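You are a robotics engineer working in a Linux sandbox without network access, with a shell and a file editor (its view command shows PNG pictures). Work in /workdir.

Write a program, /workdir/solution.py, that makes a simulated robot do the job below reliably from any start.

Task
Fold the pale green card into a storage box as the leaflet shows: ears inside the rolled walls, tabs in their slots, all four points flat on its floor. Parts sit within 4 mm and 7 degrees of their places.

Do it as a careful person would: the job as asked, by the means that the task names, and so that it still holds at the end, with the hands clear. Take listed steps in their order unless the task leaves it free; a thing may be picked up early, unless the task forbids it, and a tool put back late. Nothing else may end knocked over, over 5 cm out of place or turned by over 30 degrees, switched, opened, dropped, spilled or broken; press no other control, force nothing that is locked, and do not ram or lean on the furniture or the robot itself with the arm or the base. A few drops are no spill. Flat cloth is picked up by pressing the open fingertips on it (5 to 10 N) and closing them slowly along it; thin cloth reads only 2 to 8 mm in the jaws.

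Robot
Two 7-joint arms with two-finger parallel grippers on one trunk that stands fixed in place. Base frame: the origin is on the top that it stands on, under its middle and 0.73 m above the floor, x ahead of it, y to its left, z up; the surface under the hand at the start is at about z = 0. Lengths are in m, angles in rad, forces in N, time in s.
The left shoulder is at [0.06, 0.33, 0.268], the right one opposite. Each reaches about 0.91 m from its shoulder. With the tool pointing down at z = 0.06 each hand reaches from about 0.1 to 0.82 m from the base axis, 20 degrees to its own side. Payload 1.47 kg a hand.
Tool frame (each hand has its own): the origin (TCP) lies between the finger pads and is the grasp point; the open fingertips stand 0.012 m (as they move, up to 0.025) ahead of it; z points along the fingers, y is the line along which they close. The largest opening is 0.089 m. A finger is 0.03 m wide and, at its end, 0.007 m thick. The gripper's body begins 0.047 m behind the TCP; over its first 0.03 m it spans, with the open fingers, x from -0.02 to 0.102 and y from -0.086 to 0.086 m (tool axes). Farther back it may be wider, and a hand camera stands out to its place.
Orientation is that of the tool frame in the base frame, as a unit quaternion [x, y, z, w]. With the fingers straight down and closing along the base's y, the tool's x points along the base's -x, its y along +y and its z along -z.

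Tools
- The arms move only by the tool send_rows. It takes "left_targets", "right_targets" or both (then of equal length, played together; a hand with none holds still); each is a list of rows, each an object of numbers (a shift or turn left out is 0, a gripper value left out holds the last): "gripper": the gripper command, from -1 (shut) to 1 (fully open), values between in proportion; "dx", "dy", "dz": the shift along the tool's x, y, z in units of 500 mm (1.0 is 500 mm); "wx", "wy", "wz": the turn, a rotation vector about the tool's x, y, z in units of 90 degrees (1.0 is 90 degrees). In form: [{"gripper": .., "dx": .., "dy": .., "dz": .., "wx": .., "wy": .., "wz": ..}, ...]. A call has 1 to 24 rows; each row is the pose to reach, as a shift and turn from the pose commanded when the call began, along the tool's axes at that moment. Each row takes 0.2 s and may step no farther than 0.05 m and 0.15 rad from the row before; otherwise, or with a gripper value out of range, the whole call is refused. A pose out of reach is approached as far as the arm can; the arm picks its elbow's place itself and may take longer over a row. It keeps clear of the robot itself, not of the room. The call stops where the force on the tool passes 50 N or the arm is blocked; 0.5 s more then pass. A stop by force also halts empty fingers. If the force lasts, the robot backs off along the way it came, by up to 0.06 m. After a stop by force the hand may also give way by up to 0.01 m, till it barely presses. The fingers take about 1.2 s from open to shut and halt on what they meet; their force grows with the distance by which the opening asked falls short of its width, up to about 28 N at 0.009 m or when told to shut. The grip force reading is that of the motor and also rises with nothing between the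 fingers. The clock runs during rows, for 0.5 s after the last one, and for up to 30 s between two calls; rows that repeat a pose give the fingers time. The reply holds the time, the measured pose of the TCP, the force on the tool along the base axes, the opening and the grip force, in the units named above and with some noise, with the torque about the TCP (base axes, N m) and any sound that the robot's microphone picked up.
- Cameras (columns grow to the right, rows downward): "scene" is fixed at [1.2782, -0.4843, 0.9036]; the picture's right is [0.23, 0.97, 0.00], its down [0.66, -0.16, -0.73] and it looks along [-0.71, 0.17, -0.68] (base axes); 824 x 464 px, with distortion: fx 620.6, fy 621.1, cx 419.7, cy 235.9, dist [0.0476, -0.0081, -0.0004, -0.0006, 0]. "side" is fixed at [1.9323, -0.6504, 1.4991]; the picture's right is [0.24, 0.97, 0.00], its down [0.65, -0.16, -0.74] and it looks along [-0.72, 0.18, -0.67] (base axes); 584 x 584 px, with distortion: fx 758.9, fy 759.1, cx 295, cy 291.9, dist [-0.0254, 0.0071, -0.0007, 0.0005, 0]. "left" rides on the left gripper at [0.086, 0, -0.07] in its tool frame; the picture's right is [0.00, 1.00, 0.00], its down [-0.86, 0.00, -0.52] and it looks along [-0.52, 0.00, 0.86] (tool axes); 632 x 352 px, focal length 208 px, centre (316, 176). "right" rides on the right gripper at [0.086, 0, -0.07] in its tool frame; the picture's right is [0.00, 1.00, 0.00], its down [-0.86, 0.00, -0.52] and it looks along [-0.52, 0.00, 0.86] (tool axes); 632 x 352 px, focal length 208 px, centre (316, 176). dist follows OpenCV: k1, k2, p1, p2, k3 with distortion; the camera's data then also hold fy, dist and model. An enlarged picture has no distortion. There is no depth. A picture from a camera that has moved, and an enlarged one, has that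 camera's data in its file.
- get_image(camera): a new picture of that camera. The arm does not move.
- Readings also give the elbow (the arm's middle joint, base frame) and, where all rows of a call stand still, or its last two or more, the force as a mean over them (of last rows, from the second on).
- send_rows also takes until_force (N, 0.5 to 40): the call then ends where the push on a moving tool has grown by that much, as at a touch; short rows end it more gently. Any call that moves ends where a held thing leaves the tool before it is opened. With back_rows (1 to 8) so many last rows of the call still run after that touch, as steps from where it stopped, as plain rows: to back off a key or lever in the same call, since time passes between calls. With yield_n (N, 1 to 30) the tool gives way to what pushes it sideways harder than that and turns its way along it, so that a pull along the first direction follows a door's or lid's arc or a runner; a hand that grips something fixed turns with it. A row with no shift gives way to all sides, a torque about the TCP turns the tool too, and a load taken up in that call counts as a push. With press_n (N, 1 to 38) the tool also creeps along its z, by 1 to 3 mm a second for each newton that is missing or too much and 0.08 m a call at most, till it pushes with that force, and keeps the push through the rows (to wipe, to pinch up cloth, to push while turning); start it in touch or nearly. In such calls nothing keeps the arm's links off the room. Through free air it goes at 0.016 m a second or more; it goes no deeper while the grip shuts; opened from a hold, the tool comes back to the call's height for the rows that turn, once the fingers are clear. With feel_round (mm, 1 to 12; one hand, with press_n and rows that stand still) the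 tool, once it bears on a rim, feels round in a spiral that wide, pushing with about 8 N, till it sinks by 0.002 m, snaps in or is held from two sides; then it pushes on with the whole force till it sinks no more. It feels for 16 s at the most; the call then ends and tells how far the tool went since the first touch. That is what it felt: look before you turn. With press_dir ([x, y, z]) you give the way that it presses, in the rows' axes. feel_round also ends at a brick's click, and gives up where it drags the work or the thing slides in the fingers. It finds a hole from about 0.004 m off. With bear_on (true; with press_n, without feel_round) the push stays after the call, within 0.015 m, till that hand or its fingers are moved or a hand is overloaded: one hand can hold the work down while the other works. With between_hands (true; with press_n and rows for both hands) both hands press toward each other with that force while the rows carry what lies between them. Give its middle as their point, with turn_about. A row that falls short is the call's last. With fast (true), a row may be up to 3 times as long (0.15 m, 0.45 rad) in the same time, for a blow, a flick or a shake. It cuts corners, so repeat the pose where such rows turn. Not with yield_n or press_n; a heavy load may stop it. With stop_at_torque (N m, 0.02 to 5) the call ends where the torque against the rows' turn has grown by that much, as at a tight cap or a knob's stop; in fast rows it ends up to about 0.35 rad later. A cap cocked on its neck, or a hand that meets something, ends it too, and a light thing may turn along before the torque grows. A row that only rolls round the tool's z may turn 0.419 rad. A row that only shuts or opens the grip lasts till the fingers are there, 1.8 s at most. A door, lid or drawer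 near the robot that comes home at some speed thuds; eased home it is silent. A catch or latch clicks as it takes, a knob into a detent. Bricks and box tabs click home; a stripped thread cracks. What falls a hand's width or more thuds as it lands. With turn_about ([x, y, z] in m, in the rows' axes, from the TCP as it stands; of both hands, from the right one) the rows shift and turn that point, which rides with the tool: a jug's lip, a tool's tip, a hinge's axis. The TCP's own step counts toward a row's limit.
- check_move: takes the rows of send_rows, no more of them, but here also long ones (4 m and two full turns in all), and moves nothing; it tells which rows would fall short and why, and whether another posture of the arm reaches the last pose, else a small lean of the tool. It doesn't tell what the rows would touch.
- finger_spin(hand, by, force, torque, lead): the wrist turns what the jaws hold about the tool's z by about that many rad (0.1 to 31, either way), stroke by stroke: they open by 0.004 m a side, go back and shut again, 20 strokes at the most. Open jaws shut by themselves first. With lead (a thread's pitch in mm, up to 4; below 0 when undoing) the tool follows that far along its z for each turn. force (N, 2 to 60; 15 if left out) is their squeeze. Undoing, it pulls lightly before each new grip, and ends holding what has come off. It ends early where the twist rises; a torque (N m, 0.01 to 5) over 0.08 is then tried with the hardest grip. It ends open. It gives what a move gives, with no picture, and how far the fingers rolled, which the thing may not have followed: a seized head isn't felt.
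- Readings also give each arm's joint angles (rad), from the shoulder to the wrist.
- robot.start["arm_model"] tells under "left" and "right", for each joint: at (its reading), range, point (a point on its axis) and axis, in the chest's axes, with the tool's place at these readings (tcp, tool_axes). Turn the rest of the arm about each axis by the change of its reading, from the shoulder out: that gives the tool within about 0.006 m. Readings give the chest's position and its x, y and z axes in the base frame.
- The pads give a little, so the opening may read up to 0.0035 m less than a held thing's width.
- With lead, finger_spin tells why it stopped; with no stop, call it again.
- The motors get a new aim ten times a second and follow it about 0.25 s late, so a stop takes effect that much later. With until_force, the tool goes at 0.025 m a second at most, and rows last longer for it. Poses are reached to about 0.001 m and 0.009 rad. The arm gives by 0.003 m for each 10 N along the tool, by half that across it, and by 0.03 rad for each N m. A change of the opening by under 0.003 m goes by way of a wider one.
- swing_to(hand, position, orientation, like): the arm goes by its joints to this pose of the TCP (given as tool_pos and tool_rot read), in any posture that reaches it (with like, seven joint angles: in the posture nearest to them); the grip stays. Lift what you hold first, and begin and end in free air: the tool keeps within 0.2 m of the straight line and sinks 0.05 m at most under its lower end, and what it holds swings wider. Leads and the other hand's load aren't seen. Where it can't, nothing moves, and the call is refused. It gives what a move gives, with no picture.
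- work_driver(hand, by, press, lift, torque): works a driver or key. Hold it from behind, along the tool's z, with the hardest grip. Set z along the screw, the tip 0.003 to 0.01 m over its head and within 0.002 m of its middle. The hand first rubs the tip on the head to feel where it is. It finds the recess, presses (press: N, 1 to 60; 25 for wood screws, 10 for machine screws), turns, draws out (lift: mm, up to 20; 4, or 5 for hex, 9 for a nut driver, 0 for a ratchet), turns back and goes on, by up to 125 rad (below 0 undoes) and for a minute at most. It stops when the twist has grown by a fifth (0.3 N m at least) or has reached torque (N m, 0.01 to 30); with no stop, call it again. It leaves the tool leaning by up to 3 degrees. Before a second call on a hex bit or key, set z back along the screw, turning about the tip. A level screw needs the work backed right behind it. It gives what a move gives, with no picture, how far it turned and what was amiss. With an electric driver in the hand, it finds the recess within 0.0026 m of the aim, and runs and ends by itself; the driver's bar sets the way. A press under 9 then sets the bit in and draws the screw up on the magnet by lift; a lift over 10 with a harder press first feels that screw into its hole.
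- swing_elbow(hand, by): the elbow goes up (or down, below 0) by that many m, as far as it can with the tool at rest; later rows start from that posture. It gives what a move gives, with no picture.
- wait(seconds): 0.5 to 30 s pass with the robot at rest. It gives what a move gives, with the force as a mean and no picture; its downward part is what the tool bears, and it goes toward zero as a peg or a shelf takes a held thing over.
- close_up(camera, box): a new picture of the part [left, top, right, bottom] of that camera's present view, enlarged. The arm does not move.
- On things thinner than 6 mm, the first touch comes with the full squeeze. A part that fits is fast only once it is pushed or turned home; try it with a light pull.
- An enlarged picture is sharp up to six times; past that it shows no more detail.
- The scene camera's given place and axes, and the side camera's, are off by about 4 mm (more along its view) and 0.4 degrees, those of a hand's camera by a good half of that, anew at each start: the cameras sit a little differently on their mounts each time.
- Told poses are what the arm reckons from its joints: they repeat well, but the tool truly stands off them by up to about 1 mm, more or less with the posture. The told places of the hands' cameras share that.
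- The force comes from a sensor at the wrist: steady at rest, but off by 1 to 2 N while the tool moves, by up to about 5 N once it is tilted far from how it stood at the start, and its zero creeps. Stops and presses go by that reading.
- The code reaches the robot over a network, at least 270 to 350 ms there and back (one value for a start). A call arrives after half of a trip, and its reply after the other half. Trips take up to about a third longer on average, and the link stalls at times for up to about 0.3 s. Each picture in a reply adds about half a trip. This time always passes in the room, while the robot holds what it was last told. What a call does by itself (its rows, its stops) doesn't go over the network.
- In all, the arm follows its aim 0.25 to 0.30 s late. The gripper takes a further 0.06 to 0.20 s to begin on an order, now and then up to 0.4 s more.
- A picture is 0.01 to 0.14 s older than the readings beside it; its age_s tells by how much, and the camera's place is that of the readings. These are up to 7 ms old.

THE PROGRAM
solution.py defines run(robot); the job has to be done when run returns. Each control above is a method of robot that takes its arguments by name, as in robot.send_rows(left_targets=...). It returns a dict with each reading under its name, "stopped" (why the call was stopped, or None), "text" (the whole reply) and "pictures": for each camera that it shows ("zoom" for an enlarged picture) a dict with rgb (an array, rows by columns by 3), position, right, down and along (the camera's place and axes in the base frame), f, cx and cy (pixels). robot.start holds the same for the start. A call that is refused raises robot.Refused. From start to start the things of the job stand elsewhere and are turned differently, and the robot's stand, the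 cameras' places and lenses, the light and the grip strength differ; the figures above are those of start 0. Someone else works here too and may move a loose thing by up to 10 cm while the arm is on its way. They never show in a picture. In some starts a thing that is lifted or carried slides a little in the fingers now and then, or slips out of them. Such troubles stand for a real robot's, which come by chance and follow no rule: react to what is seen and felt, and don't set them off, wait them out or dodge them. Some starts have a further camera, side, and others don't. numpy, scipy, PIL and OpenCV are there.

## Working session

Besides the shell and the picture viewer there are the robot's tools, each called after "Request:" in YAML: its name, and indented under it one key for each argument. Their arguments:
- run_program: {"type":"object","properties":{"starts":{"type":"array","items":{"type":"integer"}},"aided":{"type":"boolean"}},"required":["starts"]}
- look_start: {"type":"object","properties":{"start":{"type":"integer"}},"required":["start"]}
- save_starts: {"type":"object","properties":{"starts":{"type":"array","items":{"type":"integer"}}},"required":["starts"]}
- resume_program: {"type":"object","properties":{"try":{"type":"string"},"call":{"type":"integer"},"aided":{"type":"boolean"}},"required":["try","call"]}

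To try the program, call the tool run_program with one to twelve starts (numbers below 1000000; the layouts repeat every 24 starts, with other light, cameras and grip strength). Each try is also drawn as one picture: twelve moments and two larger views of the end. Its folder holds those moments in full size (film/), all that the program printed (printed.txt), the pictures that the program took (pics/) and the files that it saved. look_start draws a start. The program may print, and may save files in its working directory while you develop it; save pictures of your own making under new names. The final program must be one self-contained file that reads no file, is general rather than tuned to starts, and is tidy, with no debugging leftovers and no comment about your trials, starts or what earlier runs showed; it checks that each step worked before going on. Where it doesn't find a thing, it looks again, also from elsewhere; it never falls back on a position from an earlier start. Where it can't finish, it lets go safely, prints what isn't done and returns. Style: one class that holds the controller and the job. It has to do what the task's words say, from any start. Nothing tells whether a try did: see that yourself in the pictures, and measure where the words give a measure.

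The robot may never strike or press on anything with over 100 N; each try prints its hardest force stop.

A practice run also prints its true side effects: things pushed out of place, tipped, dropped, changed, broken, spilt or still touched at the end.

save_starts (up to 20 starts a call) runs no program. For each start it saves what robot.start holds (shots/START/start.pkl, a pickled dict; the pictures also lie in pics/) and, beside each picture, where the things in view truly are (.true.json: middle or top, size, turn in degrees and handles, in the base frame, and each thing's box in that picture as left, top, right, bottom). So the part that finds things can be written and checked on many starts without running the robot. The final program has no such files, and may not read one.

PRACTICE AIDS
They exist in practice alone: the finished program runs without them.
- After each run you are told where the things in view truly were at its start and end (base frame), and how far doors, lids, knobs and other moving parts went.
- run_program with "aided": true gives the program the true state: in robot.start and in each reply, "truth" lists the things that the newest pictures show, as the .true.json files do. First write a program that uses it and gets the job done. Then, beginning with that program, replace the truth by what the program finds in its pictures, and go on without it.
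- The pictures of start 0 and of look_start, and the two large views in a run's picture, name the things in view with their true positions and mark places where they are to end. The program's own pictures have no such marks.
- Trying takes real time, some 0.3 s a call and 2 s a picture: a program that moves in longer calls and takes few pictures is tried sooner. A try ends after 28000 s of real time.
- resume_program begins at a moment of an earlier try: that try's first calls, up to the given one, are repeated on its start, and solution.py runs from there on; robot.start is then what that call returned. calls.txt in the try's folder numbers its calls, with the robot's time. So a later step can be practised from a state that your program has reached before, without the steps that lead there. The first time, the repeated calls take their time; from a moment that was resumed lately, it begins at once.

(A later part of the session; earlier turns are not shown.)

```bash
cd /workdir && mkdir -p bak/058 && cp src/*.py bak/058/ && wc -l src/*.py && ls runs | tail -20
```

```text
  186 src/a_head.py
  125 src/b_sight.py
  120 src/c_robot.py
  472 src/d_job.py
  903 total
055_start33
055_start35
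055_start37
055_start43
055_start46
055_start47
056_start46
057_start33
058_start25
058_start28
058_start33
058_start34
058_start36
058_start37
058_start38
058_start43
058_start47
058_start51
058_start53
058_start54
```

```bash
cd /workdir && cat src/a_head.py src/b_sight.py
```

```text
"""Fold the pale green card into a storage box.

The arm nearer the card does the folding, always at the same spot of the board, while the
other arm holds the card down. Each flap is creased, raised, rolled in and pressed till its
tab clicks; then the box is turned to bring the next flap to that spot. The eared flaps come
first. Card springs back, so every crease is bent well past the angle that it has to keep.

Lengths are in mm and angles in degrees. A flap's frame has its origin on the board under the
middle of the floor, x along the flap and z up. The board's frame has y toward the leaflet.
"""
import re

import cv2
import numpy as np
from scipy.optimize import least_squares
from scipy.spatial.transform import Rotation

UP = np.array([0.0, 0.0, 1.0])
HANDS = ('left', 'right')
ATTEMPTS, MISHAPS = 4, 10

# The card. Flaps 0 and 2 have ears; a flap is a wall, a rim, an inner wall and a point.
FLOOR = 55.0
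EARED_FLAP = ((50, 52.5, 52.5), (5, 50.5, 50.5), (47, 50.5, 47), (45, 47, 2))  # length, half widths
PLAIN_FLAP = ((50, 56, 56), (5, 47.7, 47.7), (47, 47.7, 47), (45, 47, 2))
EAR_OUTLINE = ((2, 0), (48, 0), (48, 20), (38, 40), (2, 40))
EAR_CREASE, EAR_LENGTH = 52.5, 40.0
WALL_CREASE, RIM_CREASE, INNER_CREASE, POINT_CREASE, TIP = 55.0, 105.0, 110.0, 157.0, 202.0
WALL_MIDDLE, WALL_TOP = 52.5, 52.0

# Angles of a flap's wall, rim, inner wall and point.
FLAT, ROLLED = (0, 0, 0, 0), (88, 90, 90, -88)
CREASED, LEANING, UNLATCHED = (48, 30, 42, -54), (58, 118, 62, -58), (89, 72, 102, -80)
HALF_CREASED = [(wall, bend / 3, 2 * bend / 3, point - bend) for wall in (1, 22)
                for bend in (3, 18, 36, 54, 72, 90) for point in (25, 50, 75)]

# The board, and the line across it where the leaflet stands.
BOARD_TOP, BOARD_HALF_WIDTH, BOARD_FRONT, LEAFLET_FOOT = 9.0, 240.0, -267.5, 70.0

# The robot.
FULL_OPENING, FINGER_HALF_WIDTH, CAMERA_OFFSET, CAMERA_HEIGHT = 88.8, 15.0, 86.0, 94.0
HOLDER_LEAN, WRIST_RANGE, OVER_LEAFLET, OVER_CARD = 45.0, 140.0, 340.0, 190.0
HOLDING_FORCE, CREASING_FORCE, SEATING_FORCE = 12.0, 17.0, 17.0
MOUNT_ERROR = np.array([2.5, 2.5, 3.5, 0.25, 0.25, 0.25])

# Extent in x and y, and cell size, of the maps in which things are sought.
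PLAN, CELL = ((-100.0, 1000.0), (-900.0, 900.0)), 4.0


def wrap(angle):
    return (angle + 180.0) % 360.0 - 180.0


def heading(angle):
    """The horizontal unit vector at this angle."""
    return np.array([np.cos(np.radians(angle)), np.sin(np.radians(angle)), 0.0])


def bearing(vector):
    return np.degrees(np.arctan2(vector[1], vector[0]))


def rotation(degrees):
    return Rotation.from_rotvec(degrees, degrees=True).as_matrix()


def rotation_vector(matrix):
    return Rotation.from_matrix(matrix).as_rotvec(degrees=True)


def to_base(frame, points):
    """Points of a frame (x, y, yaw) that lies on the board, in the base frame."""
    axes = np.array([heading(frame[2]), heading(frame[2] + 90), UP])
    return np.asarray(points, float) @ axes + [frame[0], frame[1], BOARD_TOP]


def to_frame(frame, points):
    axes = np.array([heading(frame[2]), heading(frame[2] + 90), UP])
    return (np.asarray(points, float) - [frame[0], frame[1], BOARD_TOP]) @ axes.T


def flap_frame(card, flap):
    return np.array([card[0], card[1], card[2] + 90 * flap])


def around(crease, angle, radius):
    """Distance and height of a point that swings round a crease of the flat card."""
    x, z, _ = radius * heading(angle)
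    return crease + x, 1 + z


def point_crease(angles):
    """Distance and height of the point's crease on a flap that is folded by these angles."""
    lengths = np.diff([WALL_CREASE, RIM_CREASE, INNER_CREASE, POINT_CREASE])
    x, z, _ = lengths @ [heading(slope) for slope in np.cumsum(angles[:3])]
    return WALL_CREASE + x, 1 + z


def card_panels(card, folds, flaps=range(4)):
    """The corners of the floor and of each panel of these flaps, 2 mm thick, in the base frame."""
    def slab(frame, outline, normal):
        return to_base(frame, np.vstack([outline + normal, outline - normal]))

    square = np.array([(-FLOOR, -FLOOR, 1), (FLOOR, -FLOOR, 1), (FLOOR, FLOOR, 1), (-FLOOR, FLOOR, 1)])
    panels, across = [slab(card, square, UP)], np.array([0.0, 1.0, 0.0])
    for flap in flaps:
        frame, angles, start = flap_frame(card, flap), folds[flap], np.array([WALL_CREASE, 0, 1])
        slopes = [heading(a)[[0, 2, 1]] for a in np.cumsum(angles[:4])]
        normals = [np.array([-slope[2], 0, slope[0]]) for slope in slopes]
        for side, ear in zip((-1, 1), angles[4:] if flap % 2 == 0 else ()):
            cos, sin, _ = heading(ear)
            out = side * cos * across + sin * normals[0]
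            outline = start + side * EAR_CREASE * across + np.array(EAR_OUTLINE) @ [slopes[0], out]
            panels.append(slab(frame, outline, cos * normals[0] - side * sin * across))
        for (length, near, far), slope, normal in zip(PLAIN_FLAP if flap % 2 else EARED_FLAP, slopes, normals):
            end = start + length * slope
            outline = np.array([start - near * across, end - far * across, end + far * across, start + near * across])
            panels.append(slab(frame, outline, normal))
            start = end
    return panels


def finger_reach(opening):
    """How far the fingertips stand ahead of the TCP."""
    return np.sqrt(55.0 ** 2 - (opening / 2 - 9.0) ** 2) - 29.9


def tool_axes(camera, lean=(0, 0, 0)):
    """Fingers down with the camera toward this bearing, then leant by a rotation vector."""
    return rotation(lean) @ np.column_stack([heading(camera), heading(camera - 90), -UP])


def tool_pose(frame, tip, camera, opening=0.0, lean=0.0, lean_toward=0.0):
    """TCP, axes and opening that put the middle of the fingertips at a point of a frame."""
    axes = tool_axes(frame[2] + camera, lean * heading(frame[2] + lean_toward + 90))
    return to_base(frame, tip) - axes[:, 2] * finger_reach(opening), axes, opening


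def pad_pose(frame, pad, x, z, camera, opening):
    """The pose with the end of the outer (pad 1) or inner (pad -1) finger's pad at x, z."""
    return tool_pose(frame, (x - pad * opening / 2, 0, z), camera, opening)


def project(view, points, mount=np.zeros(6)):
    """Pixels of base-frame points; mount is the shift and turn of the camera on its mount."""
    axes = np.array([view['right'], view['down'], view['along']])
    local = (points - 1000 * np.asarray(view['position'])) @ axes.T
    local = local + np.cross(np.radians(mount[3:]), local) + mount[:3]
    x, y = np.moveaxis(np.clip(local[..., :2] / np.maximum(local[..., 2:], 5.0), -3, 3), -1, 0)
    k1, k2, p1, p2, k3 = view.get('dist', np.zeros(5))
    r2 = np.minimum(x * x + y * y, 1.0)
    scale = 1 + r2 * (k1 + r2 * (k2 + r2 * k3))
    u = x * scale + 2 * p1 * x * y + p2 * (r2 + 2 * x * x)
    v = y * scale + 2 * p2 * x * y + p1 * (r2 + 2 * y * y)
    return np.stack([view['f'] * u + view['cx'], view.get('fy', view['f']) * v + view['cy']], -1) - 0.5


def sample(image, pixels):
    pixels = pixels.astype(np.float32)
    return cv2.remap(image, pixels[..., 0], pixels[..., 1], cv2.INTER_LINEAR)


def fill(shape, outlines):
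    """A mask of the convex hulls of these sets of pixels."""
    mask = np.zeros(shape, np.uint8)
    for outline in outlines:
        cv2.fillConvexPoly(mask, cv2.convexHull(np.round(outline * 16).astype(np.int32)), 1, shift=4)
    return mask


def classify(view):
    """The view with maps of greenness, yellowness and of what looks like card and board.

    Wood, board and paper are all about equally green by this measure, so the bulk of the
    picture gives its zero whatever the camera's colour cast.
    """
    r, g, b = np.moveaxis(np.asarray(view['rgb'], np.float32) + 4, -1, 0)
    neutral = r ** 0.6 * b ** 0.4
    green = g - neutral * np.percentile(cv2.blur(g / neutral, (5, 5)), 35)
    light, yellow = cv2.blur(g, (3, 3)), cv2.blur(np.log(r / b), (3, 3))
    bright = np.percentile(light, 90)
    card = (cv2.blur(green, (3, 3)) > 0.075 * light + 2) & (yellow < 0.9) & (light > 0.2 * bright)
    board = (light > 0.22 * bright) & (light < 0.66 * bright) & (yellow < np.median(yellow)) & ~card
    return dict(view, green=green, yellow=yellow, card=card, board=board)


def plan(view, layer):
    """A map of the view as it lies on the board's plane, all over the robot's reach."""
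    x, y = np.meshgrid(*(np.arange(low, high, CELL) for low, high in PLAN))
    return sample(layer.astype(np.float32), project(view, np.dstack([x, y, np.full_like(x, BOARD_TOP)])))


def search(views, layers, shape, place, yaws):
    """The frame in which a shape best fits these maps. Its parallax is taken as at place."""
    plans = [plan(view, layer) for view, layer in zip(views, layers)]
    half, best = int(330 / CELL), (-np.inf, None)
    for yaw in yaws:
        parts, score = shape((*place[:2], yaw)), 0
        for view, evidence in zip(views, plans):
            eye = 1000 * np.asarray(view['position'])
            shadows = [eye + (part - eye) * (eye[2] - BOARD_TOP) / (eye[2] - part[:, 2:]) for part in parts]
            mask = fill((2 * half + 1,) * 2, [(shadow[:, :2] - place[:2]) / CELL + half for shadow in shadows])
            template = 2.0 * mask - cv2.dilate(mask, np.ones((13, 13)))
            score = score + cv2.filter2D(evidence, -1, template.astype(np.float32), borderType=cv2.BORDER_CONSTANT)
        _, peak, _, (column, row) = cv2.minMaxLoc(score)
        if peak > best[0]:
            best = peak, np.array([PLAN[0][0] + column * CELL, PLAN[1][0] + row * CELL, yaw])
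    return best[1]


def search_card(views, folds, place, yaws):
    layers = [1.0 * view['card'] - view['board'] for view in views]
    return search(views, layers, lambda card: card_panels(card, folds), place, yaws)


def search_board(views, card):
    """The board's frame, from its part in front of the leaflet."""
    depth, middle = (LEAFLET_FOOT - BOARD_FRONT) / 2, (LEAFLET_FOOT + BOARD_FRONT) / 2
    corners = np.array([(-1, -1, 0), (1, -1, 0), (1, 1, 0), (-1, 1, 0)]) * [BOARD_HALF_WIDTH, depth, 0]
    layers = [1.5 * (view['card'] | view['board']) - 0.5 for view in views]
    frame = search(views, layers, lambda frame: [to_base(frame, corners)], card, np.arange(0, 180, 2))
    strip = np.mgrid[-180:181:10, depth + 10:depth + 50:10, 0:1].T.reshape(1, -1, 3)

    def yellowness(yaw):
        points = to_base((*frame[:2], yaw), strip)
        return sum(sample(view['yellow'] - np.median(view['yellow']), project(view, points)).sum() for view in views)

    frame[2] = min(frame[2], frame[2] + 180, key=yellowness)
    return np.array([*to_base(frame, (0, -middle, 0))[:2], frame[2]])


def outline(view, card, folds, mount):
    """Points on the card's outline in this view, with their outward normals in the picture.

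    A flap that is half folded stands at uncertain angles, so it gives no points.
    """
    panels = card_panels(card, folds, [flap for flap in range(4) if tuple(folds[flap, :4]) in (FLAT, ROLLED)])
    corners = [project(view, panel, mount) for panel in panels]
    covered = fill(view['card'].shape, [project(view, panel, mount) for panel in card_panels(card, folds)])
    points, normals = [], []
    for panel, pixels in zip(panels, corners):
        hull = cv2.convexHull(pixels.astype(np.float32), returnPoints=False).ravel()
        for a, b in zip(hull, np.roll(hull, -1)):
            (du, dv), length = pixels[b] - pixels[a], np.linalg.norm(pixels[b] - pixels[a])
            for fraction in np.arange(2, min(length, 300) - 2, 2.5) / length:
                points.append(panel[a] + fraction * (panel[b] - panel[a]))
                normals.append((dv / length, -du / length))
    points, normals = np.reshape(points, (-1, 3)), np.reshape(normals, (-1, 2))
    outside = project(view, points, mount)[:, None] + normals[:, None] * np.array([[2.0], [4.0]])
    free = sample(1 - covered, outside).all(1) if len(points) else []
    return points[free], normals[free]


def edges(view, card, folds, mount, span):
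    """Outline points, normals and the pixels within span of them where the green ends."""
    points, normals = outline(view, card, folds, mount)
    if not len(points):
        return points, normals, normals
    pixels, offsets = project(view, points, mount), np.arange(-span - 3, span + 3.1, 0.5)
    lines = pixels[:, None] + normals[:, None] * offsets[:, None]
    green, on_card = sample(view['green'], lines), sample(view['card'].astype(np.float32), lines)
    within = sample(np.ones_like(view['green']), lines)
    drop = (green[:, 4:-8] + green[:, 2:-10] - green[:, 8:-4] - green[:, 10:-2]) / 2
    drop *= (on_card[:, 1:-11] > 0.5) & (on_card[:, 12:] < 0.5) & (within[:, 12:] > 0.99)
    at = drop.argmax(1)[:, None] + 6
    profile = np.take_along_axis(green, at + np.arange(-5, 6), 1)
    inner, outer = profile[:, :2].mean(1), profile[:, -2:].mean(1)
    share = (profile[:, 2:-2].mean(1) - outer) / np.maximum(inner - outer, 1e-6)
    found = (drop.max(1) > 6) & (inner - outer > 6) & (share > 0) & (share < 1)
    ends = pixels + normals * (offsets[at[:, 0]] + 3.5 * (share - 0.5))[:, None]
    return points[found], normals[found], ends[found]


def fit(views, card, folds, mount, calibrate=False):
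    """The card's frame from its outline, the camera's mount, and the share of the outline that fits.

    Walls may lean a little, so a miss counts for less the higher up it is.
    """
    def misses(trial):
        frame, trial_mount = trial[:3], trial[3:] if calibrate else mount
        return np.concatenate([np.sum((project(view, to_base(frame, points), trial_mount) - ends) * normals, 1)
                               / (1 + points[:, 2] / 30) for view, points, normals, ends in matches])

    def errors(trial):
        return np.r_[weights * misses(trial), 1.5 * trial[3:] / MOUNT_ERROR if calibrate else 0]

    values = np.r_[card, mount] if calibrate else card
    for span in (9, 6, 4, 3, 2, 2):
        matches = []
        for view in views:
            points, normals, ends = edges(view, card, folds, mount, span)
            matches.append((view, to_frame(card, points), normals, ends))
        for _ in range(2):
            weights = 1 / np.hypot(1, 4 * misses(values) / span)
            values = least_squares(errors, values).x
        card, mount = values[:3], values[3:] if calibrate else mount
    expected = 0
    for view in views:
        points, normals = outline(view, card, folds, mount)
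        if len(points):
            unhidden = (view['card'] | view['board']).astype(np.uint8)
            expected += int(sample(unhidden, (project(view, points, mount) - 3 * normals)[None]).sum())
    return card, mount, np.sum(np.abs(misses(values)) < 1.2) / max(expected, 80)


def agreement(view, card, folds, mount):
    """How well the picture agrees with the card folded like this."""
    mask = fill(view['card'].shape, [project(view, panel, mount) for panel in card_panels(card, folds)])
    return int(np.sum(view['card'][mask > 0])) - int(np.sum(view['board'][mask > 0]))
```

```bash
cd /workdir && cat src/c_robot.py; sed -n 1,240p src/d_job.py
```

```text
class BoxFolder:
    """Controls the robot and does the job. A step that fails raises RuntimeError."""

    def __init__(self, robot):
        self.robot = robot
        self.readings = dict(robot.start)
        self.aim = {hand: self.pose(hand) for hand in HANDS}
        self.grip = dict.fromkeys(HANDS)
        self.shoulder = {}
        for hand in HANDS:
            point = np.dot(robot.start['arm_model'][hand]['point'][0], robot.start['chest axes'])
            self.shoulder[hand] = 1000 * (point + robot.start['chest position'])
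        self.worker = self.holder = None
        self.card = self.board = self.station = None
        self.mount = np.zeros(6)
        self.folds = np.zeros((4, 6))
        self.flap, self.clicks = 0, [0, 0, 0, 0]
        self.ready = self.holding = False

    # Moving the arms

    def call(self, control, **arguments):
        reply = getattr(self.robot, control)(**arguments)
        self.readings.update(reply)
        self.clicks[self.flap] += 'click' in reply['text']
        return reply

    def pose(self, hand):
        axes = Rotation.from_quat(self.readings[hand + '_tool_rot']).as_matrix()
        return 1000 * np.array(self.readings[hand + '_tool_pos']), axes

    def force(self, hand):
        return np.array(self.readings[hand + '_force'])

    def opening(self, hand):
        return 1000 * self.readings[hand + '_opening']

    def move(self, hand, poses, step=40.0, gripping=False, **options):
        """Go through poses (TCP, axes, opening) in rows of at most step. True if a touch ended it.

        It fails if the card leaves the fingers only where they are meant to be gripping it.
        """
        path, (start, start_axes) = [], self.aim[hand]
        for goal, axes, opening in poses:
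            turn = rotation_vector(start_axes.T @ axes)
            count = int(max(np.linalg.norm(goal - start) / step, np.linalg.norm(turn) / 7.5) * 0.999) + 1
            for part in np.arange(1, count + 1) / count:
                path.append((start + part * (goal - start), start_axes @ rotation(part * turn), opening))
            start, start_axes = goal, axes
        while path:
            rows, (start, start_axes) = [], self.aim[hand]
            for goal, axes, opening in path[:24]:
                values = [*(goal - start) @ start_axes / 500, *rotation_vector(start_axes.T @ axes) / 90]
                rows.append(dict(zip(('dx', 'dy', 'dz', 'wx', 'wy', 'wz'), map(float, values))))
                if opening not in (None, self.grip[hand]):
                    self.grip[hand] = opening
                    rows[-1]['gripper'] = float(np.clip(2 * opening / FULL_OPENING - 1, -1, 1))
            reply = self.call('send_rows', **{hand + '_targets': rows}, **options)
            self.aim[hand], stopped, done = (goal, axes), reply['stopped'], len(rows)
            astray = np.linalg.norm(self.pose(hand)[0] - goal) > (4 if 'out of reach' in reply['text'] else 30)
            if stopped or astray or 'press_n' in options:
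                self.aim[hand], self.grip[hand] = self.pose(hand), None
            if stopped and 'until_force' in options:
                return True
            if stopped and 'held thing' in stopped and not gripping:
                done = int(re.search(r'row (\d+)', stopped).group(1))
            elif stopped or astray:
                raise RuntimeError(f"the {hand} arm fell short of its aim ({stopped or 'out of reach'})")
            path = path[done:]
        return False

    def shifted(self, hand, shift, opening=None):
        return self.aim[hand][0] + shift, self.aim[hand][1], opening

    def rise(self, hand, height):
        if self.aim[hand][0][2] < height - 1:
            self.move(hand, [self.shifted(hand, (height - self.aim[hand][0][2]) * UP)])

    def posture(self, hand, position, axes):
        """Bearing and distance from the shoulder, height, twist of the wrist and lean of a pose."""
        offset, side = position - self.shoulder[hand], np.cross(axes[:, 2], UP)
        lean = side / max(np.linalg.norm(side), 1e-9) * np.degrees(np.arcsin(min(np.linalg.norm(side), 1)))
        twist = wrap(bearing(rotation(-lean) @ axes[:, 0]) - bearing(offset))
        return np.r_[bearing(offset), np.hypot(*offset[:2]), position[2], twist, lean]

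    def travel(self, hand, pose, height=OVER_CARD):
        """Go to a pose by way of this height, turning the wrist the way round that it can."""
        self.rise(hand, height)
        start, goal = self.posture(hand, *self.aim[hand]), self.posture(hand, *pose[:2])
        wrist = np.degrees(self.readings[hand + '_joint angles'][6]) * (1 if hand == 'left' else -1)
        start[3], goal[2] = wrist + wrap(start[3] - wrist), max(goal[2], height)
        change = np.abs(goal - start)
        count = int(max(change[0] / 3, *change[1:3] / 35, (change[0] + change[3]) / 6.5, *change[4:] / 5)) + 1
        way = []
        for direction, distance, z, twist, *lean in np.linspace(start, goal, count + 1)[1:]:
            position = self.shoulder[hand] * [1, 1, 0] + distance * heading(direction) + z * UP
            way.append((position, tool_axes(direction + twist, lean), pose[2]))
        self.move(hand, way + [pose] * 3, 45)
        self.aim[hand] = self.pose(hand)
        self.move(hand, [pose])

    def touch(self, hand, depth, force=1.5):
        """Lower the hand till it touches, and tell how far it sank."""
        start, axes = self.aim[hand]
        if not self.move(hand, [self.shifted(hand, -depth * UP)], 1.0, until_force=force):
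            raise RuntimeError(f'the {hand} hand felt nothing under it')
        sunk = start[2] - self.pose(hand)[0][2]
        self.aim[hand] = start - sunk * UP, axes
        return sunk

    def bear_down(self, hand, force, rows=4):
        """Lower the hand till it presses with a force, and tell how high its fingertips then are."""
        for _ in range(10):
            missing = force - self.force(hand)[2]
            if missing < 1:
                position, axes = self.pose(hand)
                return position[2] + axes[2, 2] * finger_reach(self.opening(hand)) - BOARD_TOP
            self.move(hand, [self.shifted(hand, -min(0.4 * missing, 3) * UP)] * rows)
        raise RuntimeError(f'the {hand} hand felt nothing under it')

    # Looking

    def picture(self, camera):
        return classify(self.call('get_image', camera=camera)['pictures'][camera])

    def view_from(self, spot, camera, height=285.0):
        """The worker's picture from above a spot, with its camera toward this bearing."""
        self.travel(self.worker, tool_pose((*spot[:2], 0), (0, 0, height - CAMERA_HEIGHT), camera))
        return self.picture(self.worker)

    def outward(self, hand, point):
        return bearing(np.subtract(point[:2], self.shoulder[hand][:2]))

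    def find_things(self):
        """Find the card and the board, and share out the work between the arms."""
        for hand in HANDS:
            self.rise(hand, OVER_LEAFLET)
        views = [classify(view) for view in self.robot.start['pictures'].values()]
        for turn in (0, -40, 30, -70):
            card = search_card(views, self.folds, np.zeros(3), np.arange(0, 90, 3))
            if max(fit([view], card, self.folds, self.mount)[2] for view in views) > 0.45:
                break
            views = [self.picture('scene')]
            for hand, side in zip(HANDS, (1, -1)):
                spot = self.shoulder[hand] + 420 * heading(side * (20 + turn / 2))
                self.travel(hand, tool_pose((*spot[:2], 0), (0, 0, OVER_LEAFLET + 40), side * turn), OVER_LEAFLET)
                views.append(self.picture(hand))
        else:
            raise RuntimeError('the card was not found')
        self.card, self.board = card, search_board(views, card)
        self.worker, self.holder = sorted(HANDS, key=lambda hand: np.hypot(*(self.shoulder[hand][:2] - card[:2])))
        self.choose_station()
        self.travel(self.holder, self.standby(), OVER_LEAFLET)
        self.travel(self.worker, tool_pose(card, (0, 0, OVER_CARD), self.outward(self.worker, card) - card[2]), OVER_LEAFLET)
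        self.calibrate()
        self.ready = True

    def choose_station(self):
        """The frame of the flap being folded: pointing from the leaflet and the arms, in reach of both."""
        near = to_frame(self.board, self.shoulder[self.worker])
        finger = np.array([0, -98, 0]) + 225 * heading(225)
        along = near[0] - finger[0] - np.sqrt(max(610 ** 2 - (near[1] - finger[1]) ** 2, 0))
        self.station = np.r_[to_base(self.board, (np.clip(along, 35, 115), -98, 0))[:2], self.board[2] + 225]

    def calibrate(self):
        """Look at the flat card from three sides to learn how the worker's camera sits."""
        for _ in range(ATTEMPTS):
            outward = self.outward(self.worker, self.card)
            views = [self.view_from(to_base((*self.card[:2], self.board[2]), (*offset, 0)), outward + twist, height)
                     for offset, twist, height in (((-30, -60), 0, 320), ((70, -40), 90, 260), ((0, 20), -90, 260))]
            card = search_card(views, self.folds, self.card, self.station[2] + np.arange(-45, 45, 3))
            turns = (0, -90 if wrap(card[2] - self.station[2]) > -10 else 90)
            fits = [fit(views, card + [0, 0, turn], self.folds, np.zeros(6), True) for turn in turns]
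            self.card, self.mount, _ = max(fits, key=lambda result: result[2])
            if min(fit([view], self.card, self.folds, self.mount)[2] for view in views) > 0.8:
                return
        raise RuntimeError('the card was not seen clearly')

    def look(self):
        """Find the card anew, from other sides and higher up if need be, and see which walls stand."""
        for camera, height in ((135, 285), (225, 285), (180, 380), (135, 285)):
            view = self.view_from(self.card, self.board[2] + camera, height)
            card, _, quality = first = fit([view], self.card, self.folds, self.mount)
            if quality < 0.7:
                found = search_card([view], self.folds, self.card, self.card[2] + np.arange(-42, 43, 3))
                card, _, quality = max(first, fit([view], found, self.folds, self.mount), key=lambda result: result[2])
            if quality < 0.4:
                continue
            moved, before, self.card = np.hypot(*(card - self.card)[:2]), self.folds.copy(), card
            for flap in np.flatnonzero(self.folds[:, 0]):
                choices = [ROLLED if self.clicks[flap] else UNLATCHED, LEANING] if self.is_creased(flap) else HALF_CREASED
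                self.folds[flap, :4] = self.likeliest(view, flap, slice(4), choices + [CREASED])
            if (self.folds != before).any():
                self.card, _, quality = fit([view], card, self.folds, self.mount)
            if quality > 0.55 and moved < 40:
                return
        raise RuntimeError('the card was not found again')

    def likeliest(self, view, flap, columns, choices):
        """Of these angles for some of a flap's creases, those that agree best with the picture."""
        def score(angles):
            folds = self.folds.copy()
            folds[flap, columns] = angles
            return agreement(view, self.card, folds, self.mount)

        return max(choices, key=score)

    # Holding the card down

    def holder_pose(self, point, direction):
        """The shut holder leaning toward its shoulder, its camera off the leaflet and a flap in this direction."""
        frame = (*point[:2], self.outward(self.holder, point) + 180)
        camera = -90 if abs(wrap(frame[2] - self.board[2])) < 90 else 90
        if abs(wrap(frame[2] + camera - direction)) < 52:
            camera = -camera
        return tool_pose(frame, (-5, 0, point[2] - BOARD_TOP + 3.5), camera, lean=HOLDER_LEAN)

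    def standby(self):
        """The holder drawn back, its camera ahead so that it passes between the worker and the leaflet."""
        frame = (*self.shoulder[self.holder][:2], self.outward(self.holder, self.station))
        aside = 20 * np.sign(to_frame(frame, to_base(self.board, (0, 200, 0)))[1])
        return tool_pose(frame, (385, aside, OVER_CARD), 0, lean=-10)

    def hold(self, flap):
        """Press the card to the board behind the flap: on a rolled wall if there is one, else on the floor."""
        frame = flap_frame(self.card, flap)
        side = int(np.sign(to_frame(frame, self.shoulder[self.holder])[1]))
        if self.is_rolled(flap + 2):
            spot, inward = np.array([-WALL_MIDDLE, 22 * side, WALL_TOP]), heading(frame[2])
        elif self.is_rolled(flap + side):
            spot, inward = np.array([-30, WALL_MIDDLE * side, WALL_TOP]), heading(frame[2] - 90 * side)
        else:
            spot, inward = np.array([-37, 20 * side, 2]), 0
        self.holding = True
        self.travel(self.holder, self.holder_pose(to_base(frame, spot + 40 * UP), frame[2]), 120)
        self.move(self.holder, [self.shifted(self.holder, -30 * UP)] * 2, 15)
        if abs(self.touch(self.holder, 18, 2) - 10) > 6:
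            raise RuntimeError('the holder did not meet the card where it should')
        way = heading(self.outward(self.holder, self.card) + 180) * np.tan(np.radians(22)) + 0.25 * inward - UP
        way = way / np.linalg.norm(way) @ self.aim[self.holder][1]
        self.move(self.holder, [self.shifted(self.holder, 0)] * 5,
                  press_n=HOLDING_FORCE, press_dir=way.tolist(), bear_on=True)
        before = self.card
        self.look()
        if np.hypot(*(self.card - before)[:2]) > 8:
            raise RuntimeError('the card moved before it was held')

    def let_go(self):
        if self.holding:
            self.holding = False
            if self.aim[self.holder][0][2] < 100:
                self.move(self.holder, [self.shifted(self.holder, lift * UP) for lift in (5, 10, 20, 45)], 15)
            self.aim[self.holder] = self.pose(self.holder)
            self.travel(self.holder, self.standby(), 110)

    # Moving the card

    def is_creased(self, flap):
        return self.folds[flap, 0] >= CREASED[0]

    def is_rolled(self, flap):
        return tuple(self.folds[flap % 4, :4]) == ROLLED

    def away_from_holder(self, frame, camera):
        """This bearing in a frame or its opposite, whichever keeps the worker's camera off the holder."""
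        offset = wrap(frame[2] + camera - self.outward(self.holder, frame))
        return camera if abs(offset) < 90 else camera + 180

    def drag(self, goal):
        """Slide the flat card along one of its axes, by a corner of the fingers hooked into a slot."""
        frames = [flap_frame(self.card, flap) for flap in range(4)]
        useful = [frame for frame in frames if to_frame(frame, (*goal[:2], 0))[0] > 7]
        frame = min(useful, key=lambda frame: heading(frame[2] - self.board[2])[1])
        distance = to_frame(frame, (*goal[:2], 0))[0]
        camera = 0 if abs(wrap(frame[2] - self.outward(self.worker, frame))) < 90 else 180
        corner = FINGER_HALF_WIDTH * heading(155)[[0, 2, 1]]

        def hook(x, z):
            return tool_pose(frame, corner + (x, 0, z), camera, lean=25)

        self.travel(self.worker, hook(44, 30))
        self.move(self.worker, [hook(44, 9)] * 2)
        top = 9 - self.touch(self.worker, 14)
        self.move(self.worker, [hook(44, top - 1.2)] + [hook(56, top - 1.5)] * 2, 2)
        self.move(self.worker, [hook(WALL_MIDDLE + distance, top - 1.5)] * 2 + [hook(51 + distance, 15)], 5)
        self.card = self.card + distance * heading(frame[2])

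    def handles(self):
        """Where the card can be gripped: x, y, height and the bearing across it, in the card's frame."""
        walls = [(*WALL_MIDDLE * heading(90 * flap)[:2], 28, 90 * flap) for flap in range(4) if self.is_rolled(flap)]
        return walls or [(77, side * EAR_CREASE, 14, 90) for side in (1, -1)]

    def turning_spot(self):
        """Where the card can turn without a flat flap meeting the leaflet."""
        return to_base(self.board, to_frame(self.board, to_base(self.station, (0, 0, 0))) * [1, 0, 0] + [-15, -145, 0])[:2]

    def carry(self, goal):
        """Slide and turn the card toward a frame, as far as the wrist turns, by a wall or an ear."""
        turn = wrap(goal[2] - self.card[2])
        spot = self.turning_spot() if abs(turn) > 25 else goal[:2]
        plans = []
        for *point, across in self.handles():
            for camera in (across - 90, across + 90):
                first = wrap(self.card[2] + camera - self.outward(self.worker, to_base(self.card, point)))
                twist = first + wrap(self.outward(self.worker, to_base(self.card, point))
                                     - self.outward(self.worker, to_base((*spot, goal[2]), point)))
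                for whole in (turn, turn - np.copysign(360, turn)):
                    beyond = twist + whole - np.clip(twist + whole, -WRIST_RANGE, WRIST_RANGE)
                    cost = 2 * abs(beyond) + abs(whole) + 0.1 * abs(first) + 1000 * (abs(first) > WRIST_RANGE)
                    plans.append((cost, point, camera, whole - beyond, abs(beyond) < 8))
        _, point, camera, turn, arrives = min(plans)

        def grasp(frame, lift, opening):
            return tool_pose(frame, point + lift * UP, camera, 5)[:2] + (opening,)

        self.travel(self.worker, grasp(self.card, 50, 40))
        if self.move(self.worker, [grasp(self.card, 0, 40)], 5, until_force=5):
            raise RuntimeError('the fingers met the card on their way down')
        self.move(self.worker, [grasp(self.card, 0, 0)] * 3)
        self.check_grip()
        yaws = self.card[2] + np.linspace(0, turn, int(abs(turn) / 4) + 2)
        frames = [self.card] + [np.r_[spot, yaw] for yaw in yaws]
        frames += [np.r_[goal[:2], yaws[-1]]] if arrives else []
        self.card = frames[-1]
        self.move(self.worker, [grasp(frame, 2, 0) for frame in frames] + [grasp(self.card, 0, 0)], 10, True)
        self.move(self.worker, [grasp(self.card, 0, 30)] * 3 + [grasp(self.card, 50, 30)], 15)

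    def reach(self, hand, frame, x):
        return np.hypot(*(to_base(frame, (x, 0, 0)) - self.shoulder[hand])[:2])

    def ears_workable(self, flap):
        frame = flap_frame(self.card, flap)
        fingers = to_frame(self.board, to_base(frame, [(70, 115, 0), (70, -115, 0)]))
        return self.reach(self.holder, frame, -35) < 858 and -262 < fingers[:, 1].min() and fingers[:, 1].max() < 15

    def flap_workable(self, flap):
        frame = flap_frame(self.card, flap)
        finger = to_frame(self.board, to_base(frame, (TIP + 12, 0, 0)))
        farthest = max(self.reach(self.worker, self.station, TIP + 23) + 12, 620)
        return (self.ears_workable(flap) and self.reach(self.worker, frame, TIP + 23) < farthest
                and abs(wrap(frame[2] - self.station[2])) < 12 and finger[1] > BOARD_FRONT + 2)

    def place(self, goal, good_enough):
        """Move the card toward a frame till its place is good enough."""
        for _ in range(ATTEMPTS + 2):
            if good_enough():
                return
            self.let_go()
            if self.folds.any():
                self.carry(goal)
            else:
                self.drag(goal)
            self.look()
        raise RuntimeError('the card could not be moved to its place')

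    # Folding

    def catch_edge(self, finger, edge):
        """Bring the fingers' narrow side along the board against an edge of the card.
```

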